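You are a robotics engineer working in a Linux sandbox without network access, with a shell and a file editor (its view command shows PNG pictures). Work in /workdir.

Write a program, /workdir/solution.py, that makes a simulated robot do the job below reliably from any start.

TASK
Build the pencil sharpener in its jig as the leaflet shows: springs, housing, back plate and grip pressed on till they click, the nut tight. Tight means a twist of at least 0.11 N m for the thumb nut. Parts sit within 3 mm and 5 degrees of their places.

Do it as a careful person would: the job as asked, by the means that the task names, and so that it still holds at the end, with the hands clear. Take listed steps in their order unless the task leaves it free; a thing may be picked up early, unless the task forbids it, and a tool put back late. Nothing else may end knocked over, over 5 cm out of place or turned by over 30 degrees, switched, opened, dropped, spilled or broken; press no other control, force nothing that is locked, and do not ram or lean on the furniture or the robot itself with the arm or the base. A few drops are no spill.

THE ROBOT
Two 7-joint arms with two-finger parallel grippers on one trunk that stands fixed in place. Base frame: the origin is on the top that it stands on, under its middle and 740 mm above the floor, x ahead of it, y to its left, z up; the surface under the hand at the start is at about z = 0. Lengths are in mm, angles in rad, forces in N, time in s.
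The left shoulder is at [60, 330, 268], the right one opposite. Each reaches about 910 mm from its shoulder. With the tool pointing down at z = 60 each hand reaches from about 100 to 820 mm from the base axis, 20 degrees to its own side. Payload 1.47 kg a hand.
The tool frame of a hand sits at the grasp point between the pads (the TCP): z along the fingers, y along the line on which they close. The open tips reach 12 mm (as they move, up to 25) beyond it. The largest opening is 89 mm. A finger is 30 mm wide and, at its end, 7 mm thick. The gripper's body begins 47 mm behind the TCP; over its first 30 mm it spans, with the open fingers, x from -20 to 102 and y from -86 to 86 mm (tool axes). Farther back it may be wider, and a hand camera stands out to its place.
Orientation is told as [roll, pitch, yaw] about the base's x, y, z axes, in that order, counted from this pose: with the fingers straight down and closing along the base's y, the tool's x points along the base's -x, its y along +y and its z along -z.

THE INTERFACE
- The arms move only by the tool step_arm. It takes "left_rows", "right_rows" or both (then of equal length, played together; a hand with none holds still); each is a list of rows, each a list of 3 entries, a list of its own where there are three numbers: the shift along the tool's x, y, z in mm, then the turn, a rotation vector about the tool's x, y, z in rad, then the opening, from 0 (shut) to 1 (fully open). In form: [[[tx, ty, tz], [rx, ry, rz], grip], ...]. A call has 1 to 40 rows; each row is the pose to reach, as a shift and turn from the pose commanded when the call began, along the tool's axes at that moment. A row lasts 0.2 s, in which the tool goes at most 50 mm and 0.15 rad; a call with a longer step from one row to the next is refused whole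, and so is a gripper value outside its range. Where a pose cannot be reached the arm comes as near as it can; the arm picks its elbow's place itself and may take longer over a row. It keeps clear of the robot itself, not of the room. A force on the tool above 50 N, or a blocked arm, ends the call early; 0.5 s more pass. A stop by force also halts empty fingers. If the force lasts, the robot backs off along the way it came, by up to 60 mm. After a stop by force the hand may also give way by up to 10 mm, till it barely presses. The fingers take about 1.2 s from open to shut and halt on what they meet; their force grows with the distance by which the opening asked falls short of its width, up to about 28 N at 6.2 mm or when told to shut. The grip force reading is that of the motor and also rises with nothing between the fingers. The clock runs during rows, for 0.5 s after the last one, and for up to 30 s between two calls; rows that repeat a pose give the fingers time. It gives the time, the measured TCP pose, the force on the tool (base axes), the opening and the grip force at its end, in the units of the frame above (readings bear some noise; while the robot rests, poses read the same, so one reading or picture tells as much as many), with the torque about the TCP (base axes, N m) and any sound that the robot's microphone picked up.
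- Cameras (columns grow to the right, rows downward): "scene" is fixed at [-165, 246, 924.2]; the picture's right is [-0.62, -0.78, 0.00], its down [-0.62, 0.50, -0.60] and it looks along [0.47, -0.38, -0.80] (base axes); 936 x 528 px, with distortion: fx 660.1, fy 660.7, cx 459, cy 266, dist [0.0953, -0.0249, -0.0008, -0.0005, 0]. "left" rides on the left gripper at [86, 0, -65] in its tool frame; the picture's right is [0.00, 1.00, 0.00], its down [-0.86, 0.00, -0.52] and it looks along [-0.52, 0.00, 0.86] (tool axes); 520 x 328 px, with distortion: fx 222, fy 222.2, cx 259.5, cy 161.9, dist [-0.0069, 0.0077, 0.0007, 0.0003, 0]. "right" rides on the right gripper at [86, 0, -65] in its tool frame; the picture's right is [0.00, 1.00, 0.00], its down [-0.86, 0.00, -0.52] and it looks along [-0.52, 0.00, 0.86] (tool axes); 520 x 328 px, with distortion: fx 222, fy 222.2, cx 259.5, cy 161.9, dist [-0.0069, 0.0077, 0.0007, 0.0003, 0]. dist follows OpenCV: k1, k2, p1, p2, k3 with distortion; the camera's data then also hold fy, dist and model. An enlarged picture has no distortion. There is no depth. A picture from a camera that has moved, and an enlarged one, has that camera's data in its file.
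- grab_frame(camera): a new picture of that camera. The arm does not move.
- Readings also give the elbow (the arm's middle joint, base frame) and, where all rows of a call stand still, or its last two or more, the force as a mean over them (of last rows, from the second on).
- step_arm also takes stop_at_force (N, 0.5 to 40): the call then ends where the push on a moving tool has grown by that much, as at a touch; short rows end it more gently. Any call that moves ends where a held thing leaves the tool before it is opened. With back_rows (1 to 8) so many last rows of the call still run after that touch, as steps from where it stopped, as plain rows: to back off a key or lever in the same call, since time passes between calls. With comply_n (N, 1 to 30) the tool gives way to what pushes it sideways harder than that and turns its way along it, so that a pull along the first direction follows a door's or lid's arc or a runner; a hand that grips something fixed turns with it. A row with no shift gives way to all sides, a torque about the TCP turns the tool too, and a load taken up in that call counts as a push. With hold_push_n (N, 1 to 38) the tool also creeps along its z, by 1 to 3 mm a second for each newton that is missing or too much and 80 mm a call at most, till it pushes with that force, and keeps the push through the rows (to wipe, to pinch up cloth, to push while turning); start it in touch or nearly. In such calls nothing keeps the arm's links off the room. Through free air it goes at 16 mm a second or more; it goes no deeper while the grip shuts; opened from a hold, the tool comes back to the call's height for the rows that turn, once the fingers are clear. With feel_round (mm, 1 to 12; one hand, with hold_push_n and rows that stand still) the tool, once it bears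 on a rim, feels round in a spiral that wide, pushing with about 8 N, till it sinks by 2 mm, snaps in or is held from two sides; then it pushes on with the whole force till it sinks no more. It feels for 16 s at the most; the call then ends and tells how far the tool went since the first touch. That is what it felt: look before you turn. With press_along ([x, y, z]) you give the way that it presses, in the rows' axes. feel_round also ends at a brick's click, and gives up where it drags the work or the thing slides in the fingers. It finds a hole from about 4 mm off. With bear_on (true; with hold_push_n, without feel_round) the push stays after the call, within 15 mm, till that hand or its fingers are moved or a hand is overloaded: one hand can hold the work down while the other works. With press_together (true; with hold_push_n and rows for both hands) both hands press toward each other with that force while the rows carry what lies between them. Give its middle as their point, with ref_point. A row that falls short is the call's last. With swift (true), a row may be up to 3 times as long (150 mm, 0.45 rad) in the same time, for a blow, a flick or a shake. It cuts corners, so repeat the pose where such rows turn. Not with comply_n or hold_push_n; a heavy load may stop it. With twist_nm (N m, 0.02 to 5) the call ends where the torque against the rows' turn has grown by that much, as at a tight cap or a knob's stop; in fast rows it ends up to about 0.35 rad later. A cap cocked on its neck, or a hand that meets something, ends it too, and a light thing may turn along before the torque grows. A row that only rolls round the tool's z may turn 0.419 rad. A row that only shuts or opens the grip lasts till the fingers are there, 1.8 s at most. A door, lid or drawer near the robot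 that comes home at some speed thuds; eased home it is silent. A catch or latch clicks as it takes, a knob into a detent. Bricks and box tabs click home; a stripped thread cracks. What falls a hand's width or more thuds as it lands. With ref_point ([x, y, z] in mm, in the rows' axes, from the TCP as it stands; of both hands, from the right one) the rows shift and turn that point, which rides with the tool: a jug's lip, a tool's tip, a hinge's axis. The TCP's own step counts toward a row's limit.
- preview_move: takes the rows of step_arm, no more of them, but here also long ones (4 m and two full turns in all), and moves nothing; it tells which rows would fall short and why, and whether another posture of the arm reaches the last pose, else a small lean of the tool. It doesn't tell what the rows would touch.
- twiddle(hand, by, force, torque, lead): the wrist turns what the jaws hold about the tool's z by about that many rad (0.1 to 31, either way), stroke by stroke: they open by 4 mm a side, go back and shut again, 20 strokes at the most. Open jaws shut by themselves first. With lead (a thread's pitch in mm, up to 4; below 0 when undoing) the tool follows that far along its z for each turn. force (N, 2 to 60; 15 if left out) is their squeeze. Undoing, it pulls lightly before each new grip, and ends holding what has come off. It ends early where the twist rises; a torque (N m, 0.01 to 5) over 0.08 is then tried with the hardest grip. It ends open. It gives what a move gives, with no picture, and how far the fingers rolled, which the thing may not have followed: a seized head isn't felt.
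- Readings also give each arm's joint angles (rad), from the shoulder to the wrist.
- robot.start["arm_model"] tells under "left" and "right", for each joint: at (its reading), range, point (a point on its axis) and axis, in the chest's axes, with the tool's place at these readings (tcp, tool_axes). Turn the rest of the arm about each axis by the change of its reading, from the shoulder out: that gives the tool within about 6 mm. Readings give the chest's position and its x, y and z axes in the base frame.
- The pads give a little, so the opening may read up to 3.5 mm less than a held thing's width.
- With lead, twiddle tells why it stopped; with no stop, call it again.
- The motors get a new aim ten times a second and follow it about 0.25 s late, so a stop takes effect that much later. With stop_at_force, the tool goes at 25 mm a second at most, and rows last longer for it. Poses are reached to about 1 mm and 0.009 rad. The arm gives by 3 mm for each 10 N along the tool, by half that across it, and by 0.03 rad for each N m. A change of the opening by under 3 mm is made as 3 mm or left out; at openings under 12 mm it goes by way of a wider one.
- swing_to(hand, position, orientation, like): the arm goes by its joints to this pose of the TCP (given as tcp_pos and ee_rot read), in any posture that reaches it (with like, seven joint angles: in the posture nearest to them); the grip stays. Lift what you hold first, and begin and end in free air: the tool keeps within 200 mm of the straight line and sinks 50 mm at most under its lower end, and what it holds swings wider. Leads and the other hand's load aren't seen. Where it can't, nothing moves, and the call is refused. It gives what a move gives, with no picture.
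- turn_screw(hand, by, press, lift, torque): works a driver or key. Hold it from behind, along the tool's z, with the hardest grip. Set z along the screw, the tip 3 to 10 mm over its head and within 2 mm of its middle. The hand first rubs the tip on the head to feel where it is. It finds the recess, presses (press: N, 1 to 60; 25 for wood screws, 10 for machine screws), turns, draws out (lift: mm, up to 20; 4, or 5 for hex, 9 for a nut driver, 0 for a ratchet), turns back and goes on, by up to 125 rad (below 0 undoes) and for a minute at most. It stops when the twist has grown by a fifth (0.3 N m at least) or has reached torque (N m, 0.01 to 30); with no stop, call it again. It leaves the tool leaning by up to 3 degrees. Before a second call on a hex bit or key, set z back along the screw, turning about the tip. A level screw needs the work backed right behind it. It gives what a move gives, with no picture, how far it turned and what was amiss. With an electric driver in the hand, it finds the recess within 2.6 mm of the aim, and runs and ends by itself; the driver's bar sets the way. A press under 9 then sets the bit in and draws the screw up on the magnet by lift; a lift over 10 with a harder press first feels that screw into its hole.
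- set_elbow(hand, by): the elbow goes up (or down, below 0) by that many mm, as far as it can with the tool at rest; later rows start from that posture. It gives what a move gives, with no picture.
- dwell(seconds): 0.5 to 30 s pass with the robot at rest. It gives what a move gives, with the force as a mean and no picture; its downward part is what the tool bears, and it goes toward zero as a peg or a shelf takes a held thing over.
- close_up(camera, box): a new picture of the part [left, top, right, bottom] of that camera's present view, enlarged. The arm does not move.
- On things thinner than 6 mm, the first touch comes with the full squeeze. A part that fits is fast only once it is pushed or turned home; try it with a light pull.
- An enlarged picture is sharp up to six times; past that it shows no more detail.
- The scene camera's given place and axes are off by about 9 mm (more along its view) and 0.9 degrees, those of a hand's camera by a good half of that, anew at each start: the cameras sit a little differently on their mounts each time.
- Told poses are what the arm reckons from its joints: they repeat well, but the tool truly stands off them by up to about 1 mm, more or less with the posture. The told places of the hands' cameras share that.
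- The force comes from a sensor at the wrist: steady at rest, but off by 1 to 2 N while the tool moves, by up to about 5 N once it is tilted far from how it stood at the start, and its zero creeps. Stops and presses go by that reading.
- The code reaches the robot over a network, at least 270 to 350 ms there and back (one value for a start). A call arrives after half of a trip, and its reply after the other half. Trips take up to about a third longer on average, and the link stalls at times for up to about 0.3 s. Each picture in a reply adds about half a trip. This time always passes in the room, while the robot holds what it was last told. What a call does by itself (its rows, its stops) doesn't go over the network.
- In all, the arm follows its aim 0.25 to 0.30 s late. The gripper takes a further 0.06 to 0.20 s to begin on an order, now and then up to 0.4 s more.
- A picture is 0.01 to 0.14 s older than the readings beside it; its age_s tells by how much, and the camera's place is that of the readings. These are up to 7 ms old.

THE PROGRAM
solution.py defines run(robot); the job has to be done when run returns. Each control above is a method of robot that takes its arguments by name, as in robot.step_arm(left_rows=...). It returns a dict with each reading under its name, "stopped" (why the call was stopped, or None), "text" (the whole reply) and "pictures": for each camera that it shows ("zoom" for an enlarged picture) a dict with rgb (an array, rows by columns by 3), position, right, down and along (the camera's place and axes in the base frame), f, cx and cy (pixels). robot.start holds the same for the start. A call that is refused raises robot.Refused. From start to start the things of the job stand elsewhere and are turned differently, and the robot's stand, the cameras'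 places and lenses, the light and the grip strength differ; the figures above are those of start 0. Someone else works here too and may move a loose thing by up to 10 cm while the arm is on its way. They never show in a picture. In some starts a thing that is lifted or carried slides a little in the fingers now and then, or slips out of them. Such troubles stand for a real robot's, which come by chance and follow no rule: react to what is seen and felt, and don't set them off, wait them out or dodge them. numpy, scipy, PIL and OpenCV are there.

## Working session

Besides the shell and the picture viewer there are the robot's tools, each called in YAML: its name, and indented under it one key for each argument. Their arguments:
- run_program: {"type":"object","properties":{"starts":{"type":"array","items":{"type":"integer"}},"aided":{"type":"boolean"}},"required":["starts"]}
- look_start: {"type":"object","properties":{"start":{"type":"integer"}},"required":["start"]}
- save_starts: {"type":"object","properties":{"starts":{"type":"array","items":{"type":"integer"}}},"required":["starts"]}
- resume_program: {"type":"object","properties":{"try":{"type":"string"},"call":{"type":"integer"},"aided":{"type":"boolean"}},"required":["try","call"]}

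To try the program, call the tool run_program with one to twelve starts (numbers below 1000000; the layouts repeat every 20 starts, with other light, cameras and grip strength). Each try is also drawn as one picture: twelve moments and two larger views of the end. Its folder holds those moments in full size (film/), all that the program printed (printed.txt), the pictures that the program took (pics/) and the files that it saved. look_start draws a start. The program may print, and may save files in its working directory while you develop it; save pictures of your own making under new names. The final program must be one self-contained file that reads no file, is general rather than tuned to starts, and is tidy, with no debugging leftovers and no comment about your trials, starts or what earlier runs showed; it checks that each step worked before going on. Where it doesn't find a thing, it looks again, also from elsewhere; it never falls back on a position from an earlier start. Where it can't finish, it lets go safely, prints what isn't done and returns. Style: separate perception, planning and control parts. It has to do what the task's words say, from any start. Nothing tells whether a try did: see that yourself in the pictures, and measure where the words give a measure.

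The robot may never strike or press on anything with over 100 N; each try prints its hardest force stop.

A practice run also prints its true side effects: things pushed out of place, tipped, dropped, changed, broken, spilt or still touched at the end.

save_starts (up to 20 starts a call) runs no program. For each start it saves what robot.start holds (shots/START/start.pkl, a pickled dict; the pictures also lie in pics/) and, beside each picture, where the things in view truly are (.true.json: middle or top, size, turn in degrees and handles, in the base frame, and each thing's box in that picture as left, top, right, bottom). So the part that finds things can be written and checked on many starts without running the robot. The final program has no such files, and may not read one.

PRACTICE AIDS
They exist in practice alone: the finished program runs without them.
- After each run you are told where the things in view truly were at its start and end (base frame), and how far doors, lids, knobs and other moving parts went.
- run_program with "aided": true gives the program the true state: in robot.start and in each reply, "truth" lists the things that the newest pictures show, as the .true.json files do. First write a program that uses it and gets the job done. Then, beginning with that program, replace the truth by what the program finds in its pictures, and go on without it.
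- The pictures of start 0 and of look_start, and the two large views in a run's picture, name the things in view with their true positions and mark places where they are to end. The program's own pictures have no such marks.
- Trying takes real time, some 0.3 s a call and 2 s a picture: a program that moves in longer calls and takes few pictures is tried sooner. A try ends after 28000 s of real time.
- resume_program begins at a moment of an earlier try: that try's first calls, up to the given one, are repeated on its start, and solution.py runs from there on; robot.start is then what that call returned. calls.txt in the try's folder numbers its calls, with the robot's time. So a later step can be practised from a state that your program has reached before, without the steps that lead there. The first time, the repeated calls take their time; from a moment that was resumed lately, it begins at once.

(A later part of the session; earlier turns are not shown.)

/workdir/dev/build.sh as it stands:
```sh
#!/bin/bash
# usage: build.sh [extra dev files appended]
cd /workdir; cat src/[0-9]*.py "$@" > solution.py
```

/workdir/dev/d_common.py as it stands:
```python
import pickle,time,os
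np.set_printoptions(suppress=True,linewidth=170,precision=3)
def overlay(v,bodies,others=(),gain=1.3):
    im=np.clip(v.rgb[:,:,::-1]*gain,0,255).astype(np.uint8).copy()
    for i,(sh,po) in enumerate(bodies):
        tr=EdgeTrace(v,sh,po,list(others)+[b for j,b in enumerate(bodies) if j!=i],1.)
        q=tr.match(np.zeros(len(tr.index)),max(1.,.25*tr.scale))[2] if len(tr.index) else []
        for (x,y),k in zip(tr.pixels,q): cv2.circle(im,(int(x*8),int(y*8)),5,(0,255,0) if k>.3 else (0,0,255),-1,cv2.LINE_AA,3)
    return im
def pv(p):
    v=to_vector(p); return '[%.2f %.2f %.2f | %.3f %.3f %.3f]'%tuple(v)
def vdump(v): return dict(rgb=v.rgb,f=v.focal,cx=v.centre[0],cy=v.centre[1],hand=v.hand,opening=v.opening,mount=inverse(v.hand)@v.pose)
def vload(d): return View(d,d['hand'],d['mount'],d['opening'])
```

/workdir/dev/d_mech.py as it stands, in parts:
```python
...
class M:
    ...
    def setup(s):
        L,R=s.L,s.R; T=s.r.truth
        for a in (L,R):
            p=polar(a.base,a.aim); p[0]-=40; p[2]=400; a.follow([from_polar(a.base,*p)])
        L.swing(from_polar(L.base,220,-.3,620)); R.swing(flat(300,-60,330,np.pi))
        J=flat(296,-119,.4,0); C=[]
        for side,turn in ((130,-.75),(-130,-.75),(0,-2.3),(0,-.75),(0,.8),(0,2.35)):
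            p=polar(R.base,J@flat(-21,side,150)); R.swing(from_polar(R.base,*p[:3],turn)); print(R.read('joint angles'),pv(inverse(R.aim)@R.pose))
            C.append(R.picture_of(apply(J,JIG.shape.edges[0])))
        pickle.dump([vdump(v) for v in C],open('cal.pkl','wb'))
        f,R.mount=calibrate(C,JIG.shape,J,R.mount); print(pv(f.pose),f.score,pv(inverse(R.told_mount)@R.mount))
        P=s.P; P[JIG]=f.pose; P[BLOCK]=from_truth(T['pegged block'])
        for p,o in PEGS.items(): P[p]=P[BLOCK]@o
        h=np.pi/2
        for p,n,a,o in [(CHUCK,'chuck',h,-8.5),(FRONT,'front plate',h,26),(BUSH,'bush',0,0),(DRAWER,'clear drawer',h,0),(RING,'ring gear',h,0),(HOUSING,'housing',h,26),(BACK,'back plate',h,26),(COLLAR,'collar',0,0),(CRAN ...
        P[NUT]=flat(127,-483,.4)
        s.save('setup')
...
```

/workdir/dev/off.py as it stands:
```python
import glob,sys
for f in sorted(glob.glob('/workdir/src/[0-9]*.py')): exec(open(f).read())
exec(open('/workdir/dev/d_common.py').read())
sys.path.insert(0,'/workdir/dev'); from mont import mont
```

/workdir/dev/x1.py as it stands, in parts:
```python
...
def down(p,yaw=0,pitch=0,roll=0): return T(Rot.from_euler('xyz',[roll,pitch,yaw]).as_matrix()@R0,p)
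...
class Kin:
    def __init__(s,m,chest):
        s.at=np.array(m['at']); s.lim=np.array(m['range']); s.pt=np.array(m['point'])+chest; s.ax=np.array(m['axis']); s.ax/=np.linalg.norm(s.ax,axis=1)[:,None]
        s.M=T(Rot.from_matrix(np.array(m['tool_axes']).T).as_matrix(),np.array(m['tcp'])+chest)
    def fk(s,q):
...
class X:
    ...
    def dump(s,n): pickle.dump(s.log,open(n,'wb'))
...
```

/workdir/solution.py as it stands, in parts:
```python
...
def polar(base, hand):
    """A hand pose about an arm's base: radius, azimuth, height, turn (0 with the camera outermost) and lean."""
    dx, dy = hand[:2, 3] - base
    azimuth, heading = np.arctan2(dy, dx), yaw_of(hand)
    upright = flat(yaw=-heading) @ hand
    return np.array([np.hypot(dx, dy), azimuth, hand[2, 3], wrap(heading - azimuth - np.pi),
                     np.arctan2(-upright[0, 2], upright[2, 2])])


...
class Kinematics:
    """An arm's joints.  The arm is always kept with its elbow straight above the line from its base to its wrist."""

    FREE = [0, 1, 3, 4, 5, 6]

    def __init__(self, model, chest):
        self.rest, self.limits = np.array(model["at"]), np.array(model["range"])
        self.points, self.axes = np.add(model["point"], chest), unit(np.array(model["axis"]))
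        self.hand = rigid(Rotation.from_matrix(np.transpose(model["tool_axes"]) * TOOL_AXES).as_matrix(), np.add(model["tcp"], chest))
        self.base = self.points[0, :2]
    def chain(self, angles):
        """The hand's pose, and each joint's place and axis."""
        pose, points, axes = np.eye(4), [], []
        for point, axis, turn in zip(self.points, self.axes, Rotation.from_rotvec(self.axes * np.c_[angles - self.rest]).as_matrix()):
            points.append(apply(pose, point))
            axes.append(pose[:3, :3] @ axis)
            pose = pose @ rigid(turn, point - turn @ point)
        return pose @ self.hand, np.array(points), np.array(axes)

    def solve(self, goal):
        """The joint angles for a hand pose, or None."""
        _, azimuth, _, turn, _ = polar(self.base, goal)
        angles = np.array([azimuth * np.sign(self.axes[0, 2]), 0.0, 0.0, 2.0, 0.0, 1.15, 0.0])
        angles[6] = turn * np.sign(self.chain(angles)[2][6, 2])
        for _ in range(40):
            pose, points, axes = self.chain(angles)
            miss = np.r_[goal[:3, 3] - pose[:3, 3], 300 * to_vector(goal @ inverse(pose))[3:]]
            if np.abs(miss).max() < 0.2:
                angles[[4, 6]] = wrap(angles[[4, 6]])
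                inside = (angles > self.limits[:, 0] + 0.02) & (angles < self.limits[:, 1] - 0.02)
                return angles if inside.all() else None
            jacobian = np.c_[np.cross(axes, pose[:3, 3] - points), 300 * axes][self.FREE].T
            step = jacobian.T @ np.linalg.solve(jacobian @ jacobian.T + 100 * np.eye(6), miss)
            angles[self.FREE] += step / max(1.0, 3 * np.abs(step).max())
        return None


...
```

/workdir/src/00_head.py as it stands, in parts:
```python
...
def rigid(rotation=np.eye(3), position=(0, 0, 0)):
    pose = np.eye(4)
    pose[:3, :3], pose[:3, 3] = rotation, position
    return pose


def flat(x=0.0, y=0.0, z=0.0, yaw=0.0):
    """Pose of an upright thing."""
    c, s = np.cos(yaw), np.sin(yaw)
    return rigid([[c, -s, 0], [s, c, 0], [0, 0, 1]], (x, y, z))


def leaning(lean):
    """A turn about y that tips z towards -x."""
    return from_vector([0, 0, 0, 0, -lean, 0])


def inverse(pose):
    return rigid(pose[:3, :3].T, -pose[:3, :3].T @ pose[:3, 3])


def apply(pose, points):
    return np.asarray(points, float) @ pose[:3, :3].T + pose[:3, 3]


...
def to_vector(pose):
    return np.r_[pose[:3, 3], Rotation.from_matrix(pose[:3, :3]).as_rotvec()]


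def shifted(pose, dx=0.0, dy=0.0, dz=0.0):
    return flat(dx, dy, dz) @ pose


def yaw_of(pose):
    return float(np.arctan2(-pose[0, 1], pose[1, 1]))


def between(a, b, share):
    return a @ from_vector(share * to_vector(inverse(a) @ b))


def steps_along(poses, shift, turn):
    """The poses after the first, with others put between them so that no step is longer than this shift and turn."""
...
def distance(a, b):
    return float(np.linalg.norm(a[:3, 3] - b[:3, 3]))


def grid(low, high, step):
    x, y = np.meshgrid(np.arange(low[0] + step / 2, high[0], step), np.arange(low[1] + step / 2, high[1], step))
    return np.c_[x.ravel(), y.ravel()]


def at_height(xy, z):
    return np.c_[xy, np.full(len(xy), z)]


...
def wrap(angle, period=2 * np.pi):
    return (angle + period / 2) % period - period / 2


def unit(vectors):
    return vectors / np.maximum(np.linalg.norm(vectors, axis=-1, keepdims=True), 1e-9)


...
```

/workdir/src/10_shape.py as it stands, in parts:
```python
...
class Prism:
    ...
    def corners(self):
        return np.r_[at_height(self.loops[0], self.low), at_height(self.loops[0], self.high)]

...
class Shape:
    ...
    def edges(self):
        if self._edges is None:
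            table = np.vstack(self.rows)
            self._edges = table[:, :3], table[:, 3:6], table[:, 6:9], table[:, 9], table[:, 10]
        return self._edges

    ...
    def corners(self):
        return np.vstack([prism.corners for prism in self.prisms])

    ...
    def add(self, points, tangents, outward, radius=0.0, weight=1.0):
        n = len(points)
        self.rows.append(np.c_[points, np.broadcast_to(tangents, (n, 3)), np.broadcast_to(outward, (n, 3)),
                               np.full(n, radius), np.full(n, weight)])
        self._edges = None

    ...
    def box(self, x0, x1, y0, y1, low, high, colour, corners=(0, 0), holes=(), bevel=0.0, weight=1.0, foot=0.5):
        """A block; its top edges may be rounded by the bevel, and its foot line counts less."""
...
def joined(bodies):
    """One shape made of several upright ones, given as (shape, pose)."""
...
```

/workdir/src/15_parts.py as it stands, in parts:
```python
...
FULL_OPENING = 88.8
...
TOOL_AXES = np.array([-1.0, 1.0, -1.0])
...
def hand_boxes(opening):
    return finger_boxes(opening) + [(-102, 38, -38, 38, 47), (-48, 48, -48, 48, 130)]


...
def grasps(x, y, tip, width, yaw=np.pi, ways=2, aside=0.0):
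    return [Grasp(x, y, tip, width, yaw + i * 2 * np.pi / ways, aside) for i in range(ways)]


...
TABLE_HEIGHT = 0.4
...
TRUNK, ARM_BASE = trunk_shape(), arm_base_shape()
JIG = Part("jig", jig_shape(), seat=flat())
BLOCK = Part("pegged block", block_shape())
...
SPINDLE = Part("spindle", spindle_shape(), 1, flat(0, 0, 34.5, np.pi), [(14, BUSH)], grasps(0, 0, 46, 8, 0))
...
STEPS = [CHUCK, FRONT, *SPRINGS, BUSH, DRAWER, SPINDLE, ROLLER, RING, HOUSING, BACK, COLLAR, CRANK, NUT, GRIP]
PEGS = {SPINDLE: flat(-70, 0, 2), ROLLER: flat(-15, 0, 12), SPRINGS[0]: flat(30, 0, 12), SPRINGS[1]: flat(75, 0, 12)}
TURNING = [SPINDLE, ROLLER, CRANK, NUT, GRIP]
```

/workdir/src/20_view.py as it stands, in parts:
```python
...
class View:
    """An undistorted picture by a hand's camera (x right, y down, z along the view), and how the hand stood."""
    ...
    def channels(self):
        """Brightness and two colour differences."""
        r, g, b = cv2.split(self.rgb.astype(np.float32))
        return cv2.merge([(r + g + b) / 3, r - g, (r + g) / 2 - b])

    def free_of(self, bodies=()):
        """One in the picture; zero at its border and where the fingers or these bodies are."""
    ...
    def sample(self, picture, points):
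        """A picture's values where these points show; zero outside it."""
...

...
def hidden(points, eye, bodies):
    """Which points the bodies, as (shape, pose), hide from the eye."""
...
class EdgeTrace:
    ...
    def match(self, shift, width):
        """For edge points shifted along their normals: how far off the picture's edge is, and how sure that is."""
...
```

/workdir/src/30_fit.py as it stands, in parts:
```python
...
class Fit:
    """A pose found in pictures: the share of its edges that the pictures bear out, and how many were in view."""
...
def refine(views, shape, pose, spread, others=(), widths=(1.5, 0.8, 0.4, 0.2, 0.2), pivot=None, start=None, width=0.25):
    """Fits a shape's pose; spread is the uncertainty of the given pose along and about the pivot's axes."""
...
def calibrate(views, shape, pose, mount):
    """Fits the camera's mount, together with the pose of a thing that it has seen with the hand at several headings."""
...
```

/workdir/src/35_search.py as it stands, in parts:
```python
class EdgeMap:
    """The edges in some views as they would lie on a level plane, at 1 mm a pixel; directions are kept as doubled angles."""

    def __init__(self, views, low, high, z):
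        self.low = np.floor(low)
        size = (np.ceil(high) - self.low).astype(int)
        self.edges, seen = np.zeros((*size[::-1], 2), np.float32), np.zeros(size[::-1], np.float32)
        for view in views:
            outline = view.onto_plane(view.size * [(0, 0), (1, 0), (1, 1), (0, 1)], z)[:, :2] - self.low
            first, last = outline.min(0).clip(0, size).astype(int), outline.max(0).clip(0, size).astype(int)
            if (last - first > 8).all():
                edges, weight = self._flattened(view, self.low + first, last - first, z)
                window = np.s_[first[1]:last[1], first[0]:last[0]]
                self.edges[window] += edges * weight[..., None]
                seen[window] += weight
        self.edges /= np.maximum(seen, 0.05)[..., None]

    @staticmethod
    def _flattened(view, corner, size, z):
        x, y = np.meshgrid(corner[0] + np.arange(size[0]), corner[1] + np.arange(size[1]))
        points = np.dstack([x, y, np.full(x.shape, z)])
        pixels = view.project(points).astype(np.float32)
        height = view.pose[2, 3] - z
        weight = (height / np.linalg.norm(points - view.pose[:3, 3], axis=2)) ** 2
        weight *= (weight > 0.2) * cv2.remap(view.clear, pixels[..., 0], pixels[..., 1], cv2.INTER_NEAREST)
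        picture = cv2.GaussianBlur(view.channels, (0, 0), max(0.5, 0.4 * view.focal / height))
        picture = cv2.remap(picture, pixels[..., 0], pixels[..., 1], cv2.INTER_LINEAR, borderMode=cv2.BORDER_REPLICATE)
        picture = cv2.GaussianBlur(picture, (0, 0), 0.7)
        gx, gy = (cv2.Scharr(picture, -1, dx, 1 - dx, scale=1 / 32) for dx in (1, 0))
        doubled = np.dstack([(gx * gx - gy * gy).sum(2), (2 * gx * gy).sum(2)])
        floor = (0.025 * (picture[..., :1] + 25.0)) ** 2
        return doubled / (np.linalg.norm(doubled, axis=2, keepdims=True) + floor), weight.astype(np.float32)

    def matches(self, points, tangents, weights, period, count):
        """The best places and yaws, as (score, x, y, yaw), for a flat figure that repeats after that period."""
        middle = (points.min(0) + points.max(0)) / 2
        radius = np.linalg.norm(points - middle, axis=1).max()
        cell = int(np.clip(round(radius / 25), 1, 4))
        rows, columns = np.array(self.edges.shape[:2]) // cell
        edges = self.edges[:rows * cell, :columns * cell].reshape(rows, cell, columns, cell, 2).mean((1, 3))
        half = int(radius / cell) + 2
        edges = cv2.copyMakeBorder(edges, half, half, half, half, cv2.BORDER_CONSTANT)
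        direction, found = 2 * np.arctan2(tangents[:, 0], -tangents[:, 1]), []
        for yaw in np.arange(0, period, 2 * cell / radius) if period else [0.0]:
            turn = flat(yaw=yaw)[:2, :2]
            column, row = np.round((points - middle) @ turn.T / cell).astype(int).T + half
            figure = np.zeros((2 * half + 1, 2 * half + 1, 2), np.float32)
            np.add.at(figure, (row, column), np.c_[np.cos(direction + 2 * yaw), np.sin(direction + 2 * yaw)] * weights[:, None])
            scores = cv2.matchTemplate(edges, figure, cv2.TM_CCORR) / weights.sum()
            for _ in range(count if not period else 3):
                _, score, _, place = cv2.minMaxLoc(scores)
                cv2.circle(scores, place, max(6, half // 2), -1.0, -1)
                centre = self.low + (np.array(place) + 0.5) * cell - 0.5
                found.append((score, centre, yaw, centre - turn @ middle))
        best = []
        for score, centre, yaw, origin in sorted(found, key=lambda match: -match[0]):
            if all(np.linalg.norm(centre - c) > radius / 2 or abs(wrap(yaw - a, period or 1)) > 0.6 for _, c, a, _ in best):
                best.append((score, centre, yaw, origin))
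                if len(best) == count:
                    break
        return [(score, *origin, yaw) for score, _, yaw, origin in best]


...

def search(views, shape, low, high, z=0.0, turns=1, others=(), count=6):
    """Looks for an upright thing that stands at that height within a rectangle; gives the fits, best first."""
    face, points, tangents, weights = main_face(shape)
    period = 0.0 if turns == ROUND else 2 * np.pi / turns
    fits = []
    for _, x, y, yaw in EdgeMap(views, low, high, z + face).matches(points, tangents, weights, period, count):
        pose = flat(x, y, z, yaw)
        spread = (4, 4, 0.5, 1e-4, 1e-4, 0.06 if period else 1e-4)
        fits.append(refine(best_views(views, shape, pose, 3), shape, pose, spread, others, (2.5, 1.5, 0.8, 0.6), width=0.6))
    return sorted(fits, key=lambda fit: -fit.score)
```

```bash
cd /workdir; python3 - <<'E'
s=open('src/35_search.py').read()
s=s.replace("def __init__(self, views, low, high, z):","def __init__(self, views, low, high, z, known=()):")
s=s.replace("self._flattened(view, self.low + first, last - first, z)","self._flattened(view, view.free_of(known), self.low + first, last - first, z)")
s=s.replace("def _flattened(view, corner, size, z):","def _flattened(view, mask, corner, size, z):")
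s=s.replace("cv2.remap(view.clear, pixels","cv2.remap(mask, pixels")
s=s.replace("EdgeMap(views, low, high, z + face)","EdgeMap(views, low, high, z + face, others)")
s=s.replace("def search(views, shape, low, high, z=0.0, turns=1, others=(), count=6):\n    \"\"\"Looks for an upright thing that stands at that height within a rectangle; gives the fits, best first.\"\"\"",
"def search(views, shape, turns, low, high, others, count=4):\n    \"\"\"Looks for a thing that stands on the table within a rectangle, apart from the others; gives the fits, best first.\"\"\"")
s=s.replace("z + face, others","TABLE_HEIGHT + face, others").replace("pose = flat(x, y, z, yaw)","pose = flat(x, y, TABLE_HEIGHT, yaw)")
s=s.replace("cell = int(np.clip(round(radius / 25), 1, 4))","cell = int(np.clip(round(radius / 16), 1, 4))")
s+='''def find_leaflet(view, jig):
    """The leaflet is the bright board beyond the jig."""
    light = cv2.morphologyEx(view.channels[..., 0], cv2.MORPH_CLOSE, np.ones((9, 9)))
    picture = cv2.merge([np.log(cv2.GaussianBlur(light, (0, 0), 1.5) + 10), view.clear])
    points, _, outward = (column[::3] for column in LEAFLET.shape.edges[:3])
    places = at_height(grid((120, -300), (460, 300), 8), 0)
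    best = Fit(jig, 0.0, 0)
    for yaw in np.arange(-0.7, 0.71, 0.03):
        inner, outer = (view.sample(picture, apply(jig, places[:, None] + apply(flat(yaw=yaw), points + reach * outward)))
                        for reach in (-8, 8))
        seen = inner[..., 1] * outer[..., 1]
        scores = ((inner[..., 0] - outer[..., 0]).clip(-0.2, 0.2) * seen).sum(1) / (0.2 * seen.sum(1) + 4)
        best = max(best, Fit(jig @ flat(*places[scores.argmax()], yaw), float(scores.max()), len(points)), key=lambda fit: fit.score)
    return replace(best, pose=refine([view], LEAFLET.shape, best.pose, (5, 5, 0.1, 1e-4, 1e-4, 0.02), widths=(4, 2.5)).pose)


'''
open('src/35_search.py','w').write(s)
E
cat > src/38_world.py <<'E'
class World:
    """Where the things stand, which parts are still on their pegs, and which are in the jig."""

    AREA = np.array([(-280, -580), (220, 520)])

    def __init__(self, bases):
        self.stand = [(TRUNK, flat())] + [(ARM_BASE, flat(*base)) for base in bases]
        self.poses, self.pegged, self.fitted = {}, list(PEGS), []
        self.table = np.zeros((0, 2))

    @property
    def frame(self):
        """The jig's frame, or a place ahead of the robot as long as the jig isn't found."""
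        return self.poses.get(JIG, flat(280))

    def bodies(self, *without):
        return [(thing.shape, pose) for thing, pose in self.poses.items() if thing not in without]

    def around(self, pose, *without):
        """The bodies that may hide something at this place."""
        return [(shape, at) for shape, at in self.stand + self.bodies(LEAFLET, *without) if distance(at, pose) < shape.radius + 140]

    def members(self, thing):
        """The thing itself and what sits fast on it."""
        riders = {BLOCK: self.pegged, JIG: [part for part in self.fitted if part not in TURNING]}
        return [thing] + riders.get(thing, [])

    def shape(self, thing):
        """A thing's shape with all that sits fast on it."""
        if thing is BLOCK:
            return joined([(BLOCK.shape, flat())] + [(part.shape, PEGS[part]) for part in self.pegged])
        if thing is JIG and self.fitted:
            return joined([(part.shape, inverse(self.frame) @ self.poses[part]) for part in self.members(JIG)])
        return thing.shape

    def holder(self, part):
        return BLOCK if part in self.pegged else part

    def put(self, thing, pose):
        """Notes where a thing is; what is on the block or in the jig goes with it."""
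        if thing is BLOCK:
            self.poses.update({part: pose @ PEGS[part] for part in self.pegged})
        if thing is JIG:
            self.poses.update({part: pose @ inverse(self.frame) @ self.poses[part] for part in self.fitted})
        self.poses[thing] = pose
        self.table = np.r_[self.table, apply(pose, thing.shape.corners)[:, :2]]

    def forget(self, thing):
        for member in self.members(thing):
            self.poses.pop(member, None)

    def lift(self, part):
        """Notes that a part is in a hand."""
        self.forget(part)
        self.pegged = [other for other in self.pegged if other is not part]

    def missing(self):
        """The things whose places aren't known, the largest first."""
        things = [JIG, BLOCK] + [part for part in STEPS if part not in self.pegged]
        return sorted((thing for thing in things if thing not in self.poses), key=lambda thing: -len(thing.shape.tops) * thing.shape.spacing ** 2)


E
cat > src/40_plan.py <<'E'
# =============================================================================
# Planning
# =============================================================================

def polar(base, hand):
    """A hand pose about an arm's base: radius, azimuth, height, turn (0 with the camera outermost) and lean."""
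    dx, dy = hand[:2, 3] - base
    azimuth, heading = np.arctan2(dy, dx), yaw_of(hand)
    upright = flat(yaw=-heading) @ hand
    return np.array([np.hypot(dx, dy), azimuth, hand[2, 3], wrap(heading - azimuth - np.pi),
                     np.arctan2(-upright[0, 2], upright[2, 2])])


def from_polar(base, radius, azimuth, z, turn=0.0, lean=0.0):
    return flat(*base, 0, azimuth) @ flat(radius, 0, z, np.pi + turn) @ leaning(lean)


def turned(base, pose, turn):
    """An upright hand at that pose's place, with this turn."""
    return from_polar(base, *polar(base, pose)[:3], turn)


class Kinematics:
    """An arm's joints.  The arm is always kept with its elbow straight above the line from its base to its wrist."""

    FREE = [0, 1, 3, 4, 5, 6]
    SHOULDER, ELBOW, WRIST = 1, 3, 5

    def __init__(self, model, chest):
        self.rest, self.limits = np.array(model["at"]), np.array(model["range"])
        self.points, self.axes = np.add(model["point"], chest), unit(np.array(model["axis"]))
        self.hand = rigid(Rotation.from_matrix(np.transpose(model["tool_axes"]) * TOOL_AXES).as_matrix(), np.add(model["tcp"], chest))
        self.base = self.points[0, :2]

    def chain(self, angles):
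        """The hand's pose, and each joint's place and axis."""
        pose, points, axes = np.eye(4), [], []
        for point, axis, turn in zip(self.points, self.axes, Rotation.from_rotvec(self.axes * np.c_[angles - self.rest]).as_matrix()):
            points.append(apply(pose, point))
            axes.append(pose[:3, :3] @ axis)
            pose = pose @ rigid(turn, point - turn @ point)
        return pose @ self.hand, np.array(points), np.array(axes)

    def skeleton(self, angles):
        """Points along the arm from the shoulder to the hand."""
        hand, points, _ = self.chain(angles)
        knots = [*points[[self.SHOULDER, self.ELBOW, self.WRIST]], *apply(hand, [(0, 0, 200), (-30, 0, 60), (0, 0, 30)])]
        return np.vstack([np.linspace(a, b, 8) for a, b in zip(knots, knots[1:])])

    def solve(self, goal):
        """The joint angles for a hand pose, or None."""
        _, azimuth, _, turn, _ = polar(self.base, goal)
        angles = np.array([azimuth * np.sign(self.axes[0, 2]), 0.0, 0.0, 2.0, 0.0, 1.15, 0.0])
        angles[6] = turn * np.sign(self.chain(angles)[2][6, 2])
        for _ in range(40):
            pose, points, axes = self.chain(angles)
            miss = np.r_[goal[:3, 3] - pose[:3, 3], 300 * to_vector(goal @ inverse(pose))[3:]]
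            if np.abs(miss).max() < 0.2:
                angles[[4, 6]] = wrap(angles[[4, 6]])
                inside = (angles > self.limits[:, 0] + 0.02) & (angles < self.limits[:, 1] - 0.02)
                return angles if inside.all() else None
            jacobian = np.c_[np.cross(axes, pose[:3, 3] - points), 300 * axes][self.FREE].T
            step = jacobian.T @ np.linalg.solve(jacobian @ jacobian.T + 100 * np.eye(6), miss)
            angles[self.FREE] += step / max(1.0, 3 * np.abs(step).max())
        return None


class Obstacles:
    """Points that a hand has to keep away from, given in clouds with a margin each."""

    def __init__(self, clouds):
        self.points = np.vstack([points for points, _ in clouds])
        self.margins = np.concatenate([np.full(len(points), margin) for points, margin in clouds])

    def room(self, boxes, hands):
        """The least distance beyond the margins from a hand, made of these boxes, at any of these poses."""
        boxes = np.array(boxes)
        low, high = boxes[:, [0, 2, 4]], np.c_[boxes[:, [1, 3]], np.full(len(boxes), 290)]
        least = 20.0
        for hand in hands:
            local = apply(inverse(hand), self.points)
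            near = np.maximum(low.min(0) - local, local - high.max(0)).max(1) < self.margins + least
            if near.any():
                outside = np.maximum(low - local[near, None], local[near, None] - high).clip(0)
                gaps = np.linalg.norm(outside, axis=2).min(1)
                least = min(least, float((gaps - self.margins[near] - (gaps == 0)).min()))
        return least


@dataclass
class Pick:
    """A way to take a part; turn is that between the part as it lies and its look-alike that the grasp refers to."""
    arm: "Arm"
    part: Part
    grasp: Grasp
    turn: float
    to_fit: bool
    cost: float

    def hand(self, pose):
        return pose @ flat(yaw=self.turn) @ self.grasp.hand

    def hover(self, pose, above=25.0):
        return shifted(self.hand(pose), dz=max(0.0, self.part.shape.corners[:, 2].max() - self.grasp.tip) + above)


class Planner:
    """Chooses grasps, ways, places to look from and places to set a part down."""

    ROOM_ENDS = np.array([420, 570])
    LEANS = (0.0, 0.15, 0.3, 0.45, 0.6)
    MOST_TURN = 2.85

    def __init__(self, world, builder, helper):
        self.world, self.builder, self.helper = world, builder, helper
        self.refused = []

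    def obstacles(self, arm, margin=0.0, without=()):
        other = self.helper if arm is self.builder else self.builder
        clouds = [(apply(pose, shape.tops), margin) for shape, pose in self.world.bodies(*without)]
        clouds += [(apply(pose, shape.tops), 0.0) for shape, pose in self.world.stand]
        return Obstacles(clouds + [(other.skeleton, 70.0)])

    def posture(self, arm, hand):
        """Joint angles that reach a pose with the elbow and the hand inside the work area, or None."""
        angles = arm.joints.solve(hand)
        if angles is None:
            return None
        places = apply(inverse(self.world.frame), [arm.joints.chain(angles)[1][Kinematics.ELBOW], hand[:3, 3]])
        return angles if (places[:, :2] < self.ROOM_ENDS).all() else None

    def reaches(self, arm, hand):
        """Near its base an arm gets a little farther in than its usual posture allows."""
        radius, azimuth, z, turn, lean = polar(arm.base, hand)
        if abs(turn) > self.MOST_TURN or any(arm is who and distance(hand, pose) < 12 and np.trace(hand @ inverse(pose)) > 3.985
                                              for who, pose in self.refused):
            return False
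        return self.posture(arm, from_polar(arm.base, radius + (28 if radius < 215 else 0), azimuth, z, turn, lean)) is not None

    def route(self, arm, goal, boxes):
        """The lowest clear way to a pose: straight moves up, swings by the joints, straight moves down.  None if there is none."""
        obstacles = self.obstacles(arm, 12.0)
        for level in (100, 150, 220, 290) if LEAFLET in self.world.poses else (290,):
            height = level - min(box[4] for box in boxes)
            rise, descent = (self.ramp(arm, pose, height) for pose in (arm.aim, goal))
            first, last = polar(arm.base, rise[-1]), polar(arm.base, descent[-1])
            stops = [from_polar(arm.base, *place) for place in np.linspace(first, last, 2 + int(abs(last[1] - first[1]) / 1.2))]
            postures = [arm.read("joint angles") if stop is stops[0] and distance(stop, arm.aim) < 1 else arm.joints.solve(stop) for stop in stops]
            if any(angles is None for angles in postures):
                continue
            hands = [arm.joints.chain(angles)[0] for a, b in zip(postures, postures[1:]) for angles in np.linspace(a, b, 14)]
            if obstacles.room(boxes, hands + steps_along(rise, 30, 1) + steps_along(descent, 30, 1)) > 0:
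                return rise, stops[1:], descent[::-1] + [goal]
        return None

    @staticmethod
    def ramp(arm, hand, height):
        """From a pose up to where the arm can swing at that height."""
        radius, azimuth, z, turn, lean = polar(arm.base, hand)
        height, swing_radius = max(z, height), np.clip(radius, 260, 700 - 0.4 * max(z, height))
        return [shifted(hand, dz=min(height - z, 40 if radius < 260 else 120)), from_polar(arm.base, swing_radius, azimuth, height, turn, lean)]

    def options(self, part, pose, to_fit):
        """All ways to take a part: by the builder as it has to be held to be fitted, or else by either arm in any way."""
        turns = np.arange(part.turns) * 2 * np.pi / part.turns
        if to_fit:
            seat = self.world.frame @ part.seat
            usable = [grasp for grasp in part.grasps if self.reaches(self.builder, seat @ grasp.hand)]
            holds = [(self.builder, grasp, 0.8 * rank) for rank, grasp in enumerate(usable[:1] if part.turns > 1 else usable)]
        else:
            own = [*part.handles, *part.grasps] if part.turns == 1 else part.handles or part.grasps[:1]
            holds = [(arm, replace(grasp, lean=lean), 3 * lean + 3 * (arm is self.helper) + 0.7 * (grasp.width < 10))
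                     for arm in (self.builder, self.helper) for grasp in own for lean in self.LEANS]
        picks = [Pick(arm, part, grasp, turn, to_fit, cost) for arm, grasp, cost in holds for turn in turns]
        for pick in picks:
            pick.cost += 0.25 * abs(polar(pick.arm.base, pick.hand(pose))[3])
        return sorted(picks, key=lambda pick: pick.cost)

    def best_pick(self, part, pose, to_fit):
        """The cheapest way to take a part at that pose, a tight one costing more; None if there is none."""
        obstacles = {arm: self.obstacles(arm, without=[part]) for arm in (self.builder, self.helper)}
        itself = Obstacles([(apply(pose, part.shape.tops), 0.0)])
        best = None
        for pick in self.options(part, pose, to_fit):
            if best and pick.cost > best.cost:
                break
            boxes, hands = hand_boxes(pick.grasp.opening), [pick.hand(pose), pick.hover(pose)]
            room = obstacles[pick.arm].room(boxes, hands)
            pick.cost += 0.3 * max(0.0, 8 - room)
            if room > 2 and (not best or pick.cost < best.cost) and itself.room(boxes, hands[:1]) > 1 and self.reaches(pick.arm, hands[0]):
                best = pick
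        return best

    def pick(self, part):
        pose = self.world.poses[part]
        return self.best_pick(part, pose, True) or (None if part is SPINDLE else self.best_pick(part, pose, False))

    def spots(self, pick, held):
        """Hand poses at which to set the held part down so that the builder can take it to fit it, nearest first."""
        arm, part = pick.arm, pick.part
        obstacles = self.obstacles(arm)
        taken = cKDTree(obstacles.points[obstacles.points[:, 2] < 130, :2])
        cells = grid(self.world.table.min(0), self.world.table.max(0), 20)
        radii = np.linalg.norm(cells - self.builder.base, axis=1)
        cells = cells[(Delaunay(self.world.table).find_simplex(cells) >= 0) & (radii > 235) & (radii < 600)]
        room = taken.query(cells)[0]
        costs = np.linalg.norm(cells - arm.aim[:2, 3], axis=1) - 3 * room.clip(0, 40 + part.shape.radius)
        carried = arm.aim @ held
        middle = apply(carried, part.shape.corners).mean(0)[:2]
        for cell in cells[np.argsort(costs)][room[np.argsort(costs)] > 25][:150]:
            for yaw in np.array([0, 1, -1, 2, -2, 3, -3, 4]) * np.pi / 4:
                move = flat(*cell, TABLE_HEIGHT - carried[2, 3], yaw) @ flat(*-middle)
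                pose, hand = flat(*(move @ carried)[:3, 3], yaw_of(move @ carried)), move @ arm.aim
                if (taken.query(apply(pose, part.shape.tops)[:, :2])[0].min() > 15
                        and obstacles.room(hand_boxes(pick.grasp.opening), [hand]) > 8 and self.reaches(arm, hand)):
                    again = self.best_pick(part, pose, True)
                    if again and again.cost < 0.6:
                        yield hand

    def viewpoints(self, cells, wanted):
        """Poses from which the builder's camera sees most of the wanted cells of the table, best first, with what it sees."""
        arm, options = self.builder, []
        focal, centre, _ = arm.lens
        bodies = self.world.stand + self.world.bodies(LEAFLET, *STEPS)
        for radius, azimuth in ((r, a) for r in (290, 400, 520) for a in np.arange(-2.4, 2.5, 0.4)):
            for turn in (-2.4, -1.2, 0.0, 1.2, 2.4):
                hand = from_polar(arm.base, radius, azimuth, Arm.LOOKOUT_HEIGHT, turn)
                if (apply(inverse(self.world.frame), hand[:3, 3]) < (*World.AREA[1] + 50, np.inf)).all():
                    camera = hand @ arm.mount
                    local = apply(inverse(camera), cells)
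                    pixels = centre + focal * local[:, :2] / np.maximum(local[:, 2:], 1.0)
                    seen = ((pixels > (15, 15)) & (pixels < (505, 225))).all(1) & (np.linalg.norm(local, axis=1) < 640)
                    seen[seen] = ~hidden(cells[seen], camera[:3, 3], bodies)
                    options.append((hand, seen))
        return [option for option in sorted(options, key=lambda option: -wanted[option[1]].sum())]


E
cat > src/50_control.py <<'E'
# =============================================================================
# Control
# =============================================================================

class Setback(Exception):
    """Something went wrong in a step, which is then begun again."""


class Stuck(Exception):
    """A step can't be done."""


class Arm:
    """One arm with its gripper and camera.  It keeps count of the pose last commanded, as rows start from that."""

    ROW_SHIFT, ROW_TURN, ROWS = 45.0, 0.14, 40
    LOOKOUT_HEIGHT = 330.0

    def __init__(self, robot, side):
        self.robot, self.side = robot, side
        self.reading = robot.start
        self.joints = Kinematics(robot.start["arm_model"][side], robot.start["chest position"])
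        self.base = self.joints.base
        self.aim, self.grip = self.pose, 1.0
        picture = robot.start["pictures"][side]
        self.told_mount = inverse(self.pose) @ rigid(camera_axes(picture), picture["position"])
        self.mount, self.calibrated = self.told_mount, False
        self.lens = picture["f"], np.array([picture["cx"], picture["cy"]]), np.array(picture["rgb"].shape[1::-1])
        self.load_width = None
        self.sounds = []

    def read(self, name):
        return np.array(self.reading[f"{self.side}_{name}"], float)

    @property
    def pose(self):
        return rigid(Rotation.from_euler("xyz", self.read("ee_rot")).as_matrix(), self.read("tcp_pos"))

    @property
    def opening(self):
        return float(self.read("grip_width"))

    @property
    def skeleton(self):
        return self.joints.skeleton(self.read("joint angles"))

    def call(self, control, **arguments):
        """Orders a move; returns why it was stopped, or None."""
        try:
            self.reading = getattr(self.robot, control)(**arguments)
        except self.robot.Refused as refusal:
            raise Setback(f"the {self.side} arm refused a move: {refusal}") from refusal
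        if self.reading.get("heard"):
            self.sounds.append(self.reading["heard"])
        return self.reading["stopped"]

    def check_load(self):
        if self.load_width is not None and self.opening < self.load_width - 3.5:
            self.load_width = None
            raise Setback("the part slipped out of the fingers")

    def rows(self, poses):
        steps = [to_vector(inverse(self.aim) @ pose) for pose in poses]
        return {f"{self.side}_rows": [[(TOOL_AXES * s[:3]).tolist(), (TOOL_AXES * s[3:]).tolist(), self.grip] for s in steps]}

    def can_follow(self, poses):
        """Whether the joints, and the robot's own body, let the hand pass through these poses."""
        path = steps_along([self.aim, *poses], self.ROW_SHIFT, self.ROW_TURN)[:self.ROWS]
        return "every row is in reach" in self.robot.preview_move(**self.rows(path))["text"]

    def follow(self, poses, stride=ROW_SHIFT, **options):
        """Moves through the poses in straight lines; returns why the move ended early, or None."""
        path = steps_along([self.aim, *poses], stride, self.ROW_TURN)
        for first in range(0, len(path), self.ROWS):
            part = path[first:first + self.ROWS]
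            stopped = self.call("step_arm", **self.rows(part), **options)
            if not stopped and distance(self.pose, part[-1]) > 15:
                stopped = "the arm fell short"
            self.aim = nearest_on([self.aim, *part], self.pose) if stopped else part[-1]
            self.check_load()
            if stopped:
                return stopped
        return None

    def go(self, poses, **options):
        """A move that has to get through."""
        stopped = self.follow(poses, **options)
        if stopped:
            raise Setback(f"a move of the {self.side} arm ended early: {stopped}")

    def swing(self, goal):
        """Goes by the joints, into the posture with the elbow straight above the line from the base to the hand."""
        like = self.joints.solve(goal)
        stopped = self.call("swing_to", hand=self.side, position=goal[:3, 3].tolist(), like=None if like is None else like.tolist(),
                            orientation=Rotation.from_matrix(goal[:3, :3]).as_euler("xyz").tolist())
        self.aim = self.pose if stopped else goal
        self.check_load()
        if stopped:
            raise Setback(f"a swing of the {self.side} arm ended early: {stopped}")

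    def arrive(self, goal, wiggle=0.025):
        """Comes to the pose from a little above and aside in yaw, since very small steps are not made."""
        for _ in range(3):
            stopped = self.follow([goal @ flat(0, 0, 3.5, wiggle), goal], stop_at_force=6)
            miss = to_vector(inverse(goal) @ self.pose)
            if stopped or (np.hypot(*miss[:2]) < 0.3 and np.abs(miss[3:]).max() < 0.006):
                break
            self.aim = self.pose

    def open_to(self, width):
        self.grip, self.load_width = float(np.clip(width / FULL_OPENING, 0, 1)), None
        self.call("step_arm", **self.rows([self.aim]))

    def press(self, most=30.0, step=3.0):
        """Pushes straight down till there is a click, and eases off; tells whether it clicked.

        The arm bends outwards as it pushes, so the aim leans inwards to match.
        """
        start, rest, heard = self.pose, self.read("ft_force"), len(self.sounds)
        outward = unit(start[:2, 3] - self.base)
        for _ in range(9):
            force = self.read("ft_force") - rest
            if "snap" in self.sounds[heard:] or force[2] > most:
                break
            drift = self.pose[:2, 3] - start[:2, 3] - 0.15 * force[:2]
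            self.follow([shifted(self.aim, *(-0.25 * step * outward - 0.7 * drift), -step)] * 2)
        self.follow([shifted(start, dz=self.pose[2, 3] - start[2, 3] - 0.5)])
        return "snap" in self.sounds[heard:]

    def roll(self, angle, **options):
        """Shuts the fingers and turns about the hand's axis, anticlockwise as seen from above."""
        self.grip = 0.0
        rolled = [self.aim @ flat(yaw=share) for share in np.linspace(0, angle, 2 + int(abs(angle) / 0.4))[1:]]
        rows = [[[0, 0, 0], [0, 0, -share], 0.0] for share in np.r_[np.zeros(7), np.linspace(0, angle, len(rolled) + 1)[1:]].tolist()]
        stopped = self.call("step_arm", **{f"{self.side}_rows": rows}, **options)
        self.aim = self.pose
        return stopped

    def twiddle(self, angle, lead, torque):
        stopped = self.call("twiddle", hand=self.side, by=angle, lead=lead, torque=torque)
        self.aim, self.grip = self.pose, self.opening / FULL_OPENING
        return stopped

    def picture(self, box):
        picture = self.robot.close_up(camera=self.side, box=[float(v) for v in box])["pictures"]["zoom"]
        hand = rigid(camera_axes(picture) @ self.told_mount[:3, :3].T, self.read("tcp_pos"))
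        return View(picture, hand, self.mount, self.opening)

    def picture_of(self, points, margin=4.0):
        """The largest picture that holds these points."""
        focal, centre, size = self.lens
        local = apply(inverse(self.pose @ self.mount), points)
        pixels = (centre + focal * local[:, :2] / np.maximum(local[:, 2:], 1.0)).clip(0, size)
        low, high = pixels.min(0) - margin, pixels.max(0) + margin
        span = size * np.clip(((high - low) / size).max(), 1 / 6, 1)
        corner = ((low + high - span) / 2).clip(0, size - span)
        return self.picture([*corner, *(corner + span)])

    def whole_picture(self):
        return self.picture([0, 0, *self.lens[2]])

    def panorama(self):
        """Enlarged pictures of all that lies above the fingers in the camera's view."""
        return [self.picture([left, top, left + 200, top + 126]) for top in (0, 114) for left in (0, 160, 320)]


def camera_axes(picture):
    return Rotation.from_matrix(np.c_[picture["right"], picture["down"], picture["along"]]).as_matrix()


def nearest_on(path, pose):
    """The pose on the path that lies nearest to the given one."""
    options = []
    for a, b in zip(path, path[1:]):
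        run = b[:3, 3] - a[:3, 3]
        options.append(between(a, b, np.clip((pose[:3, 3] - a[:3, 3]) @ run / (run @ run + 1e-9), 0, 1)))
    return min(options, key=lambda option: np.linalg.norm(to_vector(inverse(option) @ pose) * [1, 1, 1, 30, 30, 30]))


E
cat > dev/d_survey.py <<'E'
class Count:
    def __init__(s,r): s.r=r; s.start=r.start; s.Refused=r.Refused; s.truth={}; s.note(r.start)
    def note(s,rep):
        for t in rep.get('truth',[]): s.truth[t['name']+(str(np.round(t['centre'])) if 'spring' in t['name'] else '')]=t
    def __getattr__(s,k):
        def f(**a):
            rep=getattr(s.r,k)(**a); s.note(rep); return rep
        return f
def run(robot):
    robot=Count(robot); R,L=Arm(robot,'right'),Arm(robot,'left'); W=World([R.base,L.base]); P=Planner(W,R,L); out=dict(stations=[],told=R.told_mount)
    def travel(a,g,o):
        t=time.time(); r=P.route(a,g,hand_boxes(a.opening)+hand_boxes(o))
        if r is None: print('no route',pv(g)); return False
        a.go(r[0]); a.grip=o/88.8
        for p in r[1]: a.swing(p)
        a.go(r[2][-1:] if distance(r[2][0],g)<1 else r[2]); print('travel',pv(g),len(r[1]),a.reading['time_s'],a.read('joint angles'),round(time.time()-t,1)); return True
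    try:
        travel(L,from_polar(L.base,260,0,600),0)
        travel(R,flat(300,0,330,np.pi),0); R.open_to(0)
        V=R.panorama(); out['stations'].append([vdump(v) for v in V]); t=time.time()
        F=search(V,JIG.shape,1,np.array([0,-400]),np.array([520,400]),W.stand); print(time.time()-t,[(pv(k.pose),round(k.score,2)) for k in F]); W.put(JIG,F[0].pose); J=F[0].pose
        cells=apply(J,at_height(grid(*World.AREA,25),0)); wanted=np.exp(-np.linalg.norm(cells-J[:3,3],axis=1)/400)
        def cover(V):
            for v in V: wanted[v.sample(v.free_of(W.stand),cells)>.5]*=.05
        cover(V)
        travel(R,J@flat(-20,0,330),0); v=R.whole_picture(); out['leaflet']=vdump(v); t=time.time()
        f=find_leaflet(v,J); print('leaflet',pv(f.pose),f.score,time.time()-t,robot.truth.get('leaflet')); W.put(LEAFLET,f.pose); cv2.imwrite('leaflet.png',overlay(v,[(LEAFLET.shape,f.pose)]))
        C=[]
        for g in [J@flat(-21,side,160,np.pi) for side in (130,-130)]+[turned(R.base,J@flat(-21,0,160),t) for t in (-2.3,-.75,.8,2.35)]:
            if travel(R,g,88.8): C.append(R.picture_of(apply(J,JIG.shape.corners)))
        out['cal']=[vdump(v) for v in C]
        f,R.mount=calibrate(C,JIG.shape,flat(*J[:2,3],.4,yaw_of(J)),R.mount); print('cal',pv(f.pose),f.score,pv(inverse(R.told_mount)@R.mount)); out['mount']=R.mount; out['jig']=f.pose; W.put(JIG,f.pose)
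        for k in range(3):
            t=time.time(); opts=P.viewpoints(cells,wanted); print('vp',time.time()-t,wanted.sum())
            for g,seen in opts:
                if P.reaches(R,g) and travel(R,g,0): break
            V=R.panorama(); out['stations'].append([vdump(v) for v in V]); cover(V)
        if abs(robot.start['left_tcp_pos'][1]-32.8)<3:
            travel(R,flat(300,0,330,np.pi),60)
            for z in (15,60,120):
              for h in (np.pi,np.pi/2,-np.pi/2,0):
                for y in (0,-60):
                    ok=[x for x in range(60,240,10) if R.can_follow([flat(300,y,z,h),flat(x,y,z,h)])] if z==15 and y==0 else []
                    if ok: print('trunk',z,round(h,2),y,min(ok),[round(P.obstacles(R,without=list(W.poses)).room(hand_boxes(60),[flat(x,y,z,h)]),1) for x in (min(ok),min(ok)-10)])
            print(robot.preview_move(**R.rows([flat(300,0,15,np.pi),flat(60,0,15,np.pi)]))['text'])
    finally:
        out['truth']=robot.truth; pickle.dump(out,open('a.pkl','wb'))
E
dev/build.sh dev/d_common.py dev/d_survey.py; python3 - <<'E'
exec(open('/workdir/dev/off.py').read())
import time
class Fake:
    Refused=Exception
    def __init__(s,n): s.start=pickle.load(open(f'/workdir/shots/{n}/start.pkl','rb'))
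for n in range(20):
    r=Fake(n); R,L=Arm(r,'right'),Arm(r,'left'); W=World([R.base,L.base]); P=Planner(W,R,L); t=time.time()
    a=P.route(L,from_polar(L.base,260,0,600),hand_boxes(88.8)+hand_boxes(0)); L.reading=dict(L.reading); L.reading['left_joint angles']=L.joints.solve(from_polar(L.base,260,0,600))
    b=P.route(R,flat(300,0,330,np.pi),hand_boxes(88.8)+hand_boxes(0)); print(n,a and [polar(L.base,p).round(1) for p in a[0]],b and len(b[1]),round(time.time()-t,2))
print([ (p.name,len(p.shape.tops)) for p in W.missing()], len(LEAFLET.shape.tops),len(TRUNK.tops))
d=pickle.load(open('/workdir/runs/016_start0/a.pkl','rb')); V=[vload(v) for v in d['survey'][:6]]; t=time.time()
F=search(V,JIG.shape,1,np.array([0,-400]),np.array([520,400]),W.stand); print(time.time()-t,[(pv(k.pose),round(k.score,2)) for k in F])
t=time.time(); print(find_leaflet(V[1],F[0].pose).score,time.time()-t); cells=apply(F[0].pose,at_height(grid(*World.AREA,25),0)); t=time.time(); W.put(JIG,F[0].pose); o=P.viewpoints(cells,np.ones(len(cells))); print(time.time()-t,len(o),pv(o[0][0]),o[0][1].sum(),len(cells),V[0].sample(V[0].free_of(W.stand),cells).sum())
E
```

```text
0 [array([499.9,  -0.6, 314.2,  -2.5,  -0. ]), array([499.9,  -0.6, 314.2,  -2.5,  -0. ])] 2 0.06
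1 [array([557.1,  -0.8, 314.2,  -2.4,  -0. ]), array([557.1,  -0.8, 314.2,  -2.4,  -0. ])] 2 0.05
2 [array([561. ,  -0.6, 314.2,  -2.5,   0. ]), array([561. ,  -0.6, 314.2,  -2.5,   0. ])] 3 0.07
3 [array([361.6,   0.6, 328.6,   2.6,  -0. ]), array([361.6,   0.6, 328.6,   2.6,  -0. ])] 1 0.02
4 [array([561.4,  -0.8, 314.2,  -2.4,  -0. ]), array([561.4,  -0.8, 314.2,  -2.4,  -0. ])] 2 0.02
5 [array([510.1,  -0.7, 314.2,  -2.5,  -0. ]), array([510.1,  -0.7, 314.2,  -2.5,  -0. ])] 1 0.02
6 [array([497.2,  -0.8, 314.2,  -2.3,  -0. ]), array([497.2,  -0.8, 314.2,  -2.3,  -0. ])] 3 0.03
7 [array([391. ,  -0.6, 335. ,  -2.5,  -0. ]), array([391. ,  -0.6, 335. ,  -2.5,  -0. ])] None 0.01
8 [array([521.4,  -0.7, 336.2,  -2.5,  -0. ]), array([521.4,  -0.7, 336.2,  -2.5,  -0. ])] 2 0.02
9 [array([504.3,  -0.9, 314.2,  -2.3,  -0. ]), array([504.3,  -0.9, 314.2,  -2.3,  -0. ])] 3 0.03
10 [array([442.4,  -0.7, 314.2,  -2.4,  -0. ]), array([442.4,  -0.7, 314.2,  -2.4,  -0. ])] 2 0.02
11 [array([522.6,  -0.7, 314.2,  -2.5,  -0. ]), array([522.6,  -0.7, 314.2,  -2.5,  -0. ])] 2 0.02
12 [array([554. ,  -0.8, 314.2,  -2.4,   0. ]), array([554. ,  -0.8, 314.2,  -2.4,   0. ])] 3 0.03
13 [array([502.6,  -0.9, 326.4,  -2.3,   0. ]), array([502.6,  -0.9, 326.4,  -2.3,   0. ])] 3 0.03
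14 [array([494.2,  -0.8, 314.2,  -2.3,  -0. ]), array([494.2,  -0.8, 314.2,  -2.3,  -0. ])] 2 0.02
15 [array([551.7,  -0.8, 314.2,  -2.4,  -0. ]), array([551.7,  -0.8, 314.2,  -2.4,  -0. ])] 2 0.02
16 [array([525.3,  -0.7, 314.2,  -2.4,  -0. ]), array([525.3,  -0.7, 314.2,  -2.4,  -0. ])] 3 0.03
17 [array([495.8,  -0.6, 314.2,  -2.5,  -0. ]), array([495.8,  -0.6, 314.2,  -2.5,  -0. ])] 2 0.02
18 [array([522.9,  -0.7, 314.2,  -2.4,  -0. ]), array([522.9,  -0.7, 314.2,  -2.4,  -0. ])] 3 0.03
19 [array([531.3,  -0.7, 314.2,  -2.4,  -0. ]), array([531.3,  -0.7, 314.2,  -2.4,  -0. ])] 2 0.02
[('jig', 670), ('front plate', 477), ('pegged block', 170), ('housing', 142), ('back plate', 168), ('chuck', 204), ('ring gear', 174), ('drawer', 105), ('crank', 157), ('grip', 132), ('thumb nut', 53), ('collar', 59), ('bush', 56)] 1120 877
1.8861925601959229 [('[299.59 -113.06 4.04 | -0.000 0.000 -0.001]', 0.66), ('[257.55 -113.15 3.90 | 0.000 -0.000 -3.141]', 0.27), ('[197.47 295.83 0.92 | -0.000 -0.000 2.928]', 0.2), ('[239.14 283.75 -0.64 | -0.000 -0.000 -0.265]', 0.17)]
0.38705629110336304 3.470318078994751
1.020972728729248 190 [349.90 -330.00 330.00 | 0.000 0.000 3.142] 478 880 88.75
```

```bash
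cd /workdir; python3 - <<'E'
s=open('src/40_plan.py').read()
s=s.replace("""        return [shifted(hand, dz=min(height - z, 40 if radius < 260 else 120)), from_polar(arm.base, swing_radius, azimuth, height, turn, lean)]""",
"""        lifted = shifted(hand, dz=min(height - z, 40 if radius < 260 else 120))
        return [lifted, from_polar(arm.base, swing_radius, azimuth, height, np.clip(turn, -2.95, 2.95), lean)]""")
s=s.replace("""            postures = [arm.read("joint angles") if stop is stops[0] and distance(stop, arm.aim) < 1 else arm.joints.solve(stop) for stop in stops]""","""            postures = [arm.joints.solve(stop) for stop in stops]""")
open('src/40_plan.py','w').write(s)
s=open('dev/d_survey.py').read()
s=s.replace("W.put(JIG,F[0].pose); J=F[0].pose","J=flat(*F[0].pose[:2,3],.4,yaw_of(F[0].pose)); W.put(JIG,J)")
open('dev/d_survey.py','w').write(s)
E
dev/build.sh dev/d_common.py dev/d_survey.py
```

```text
(no output)
```

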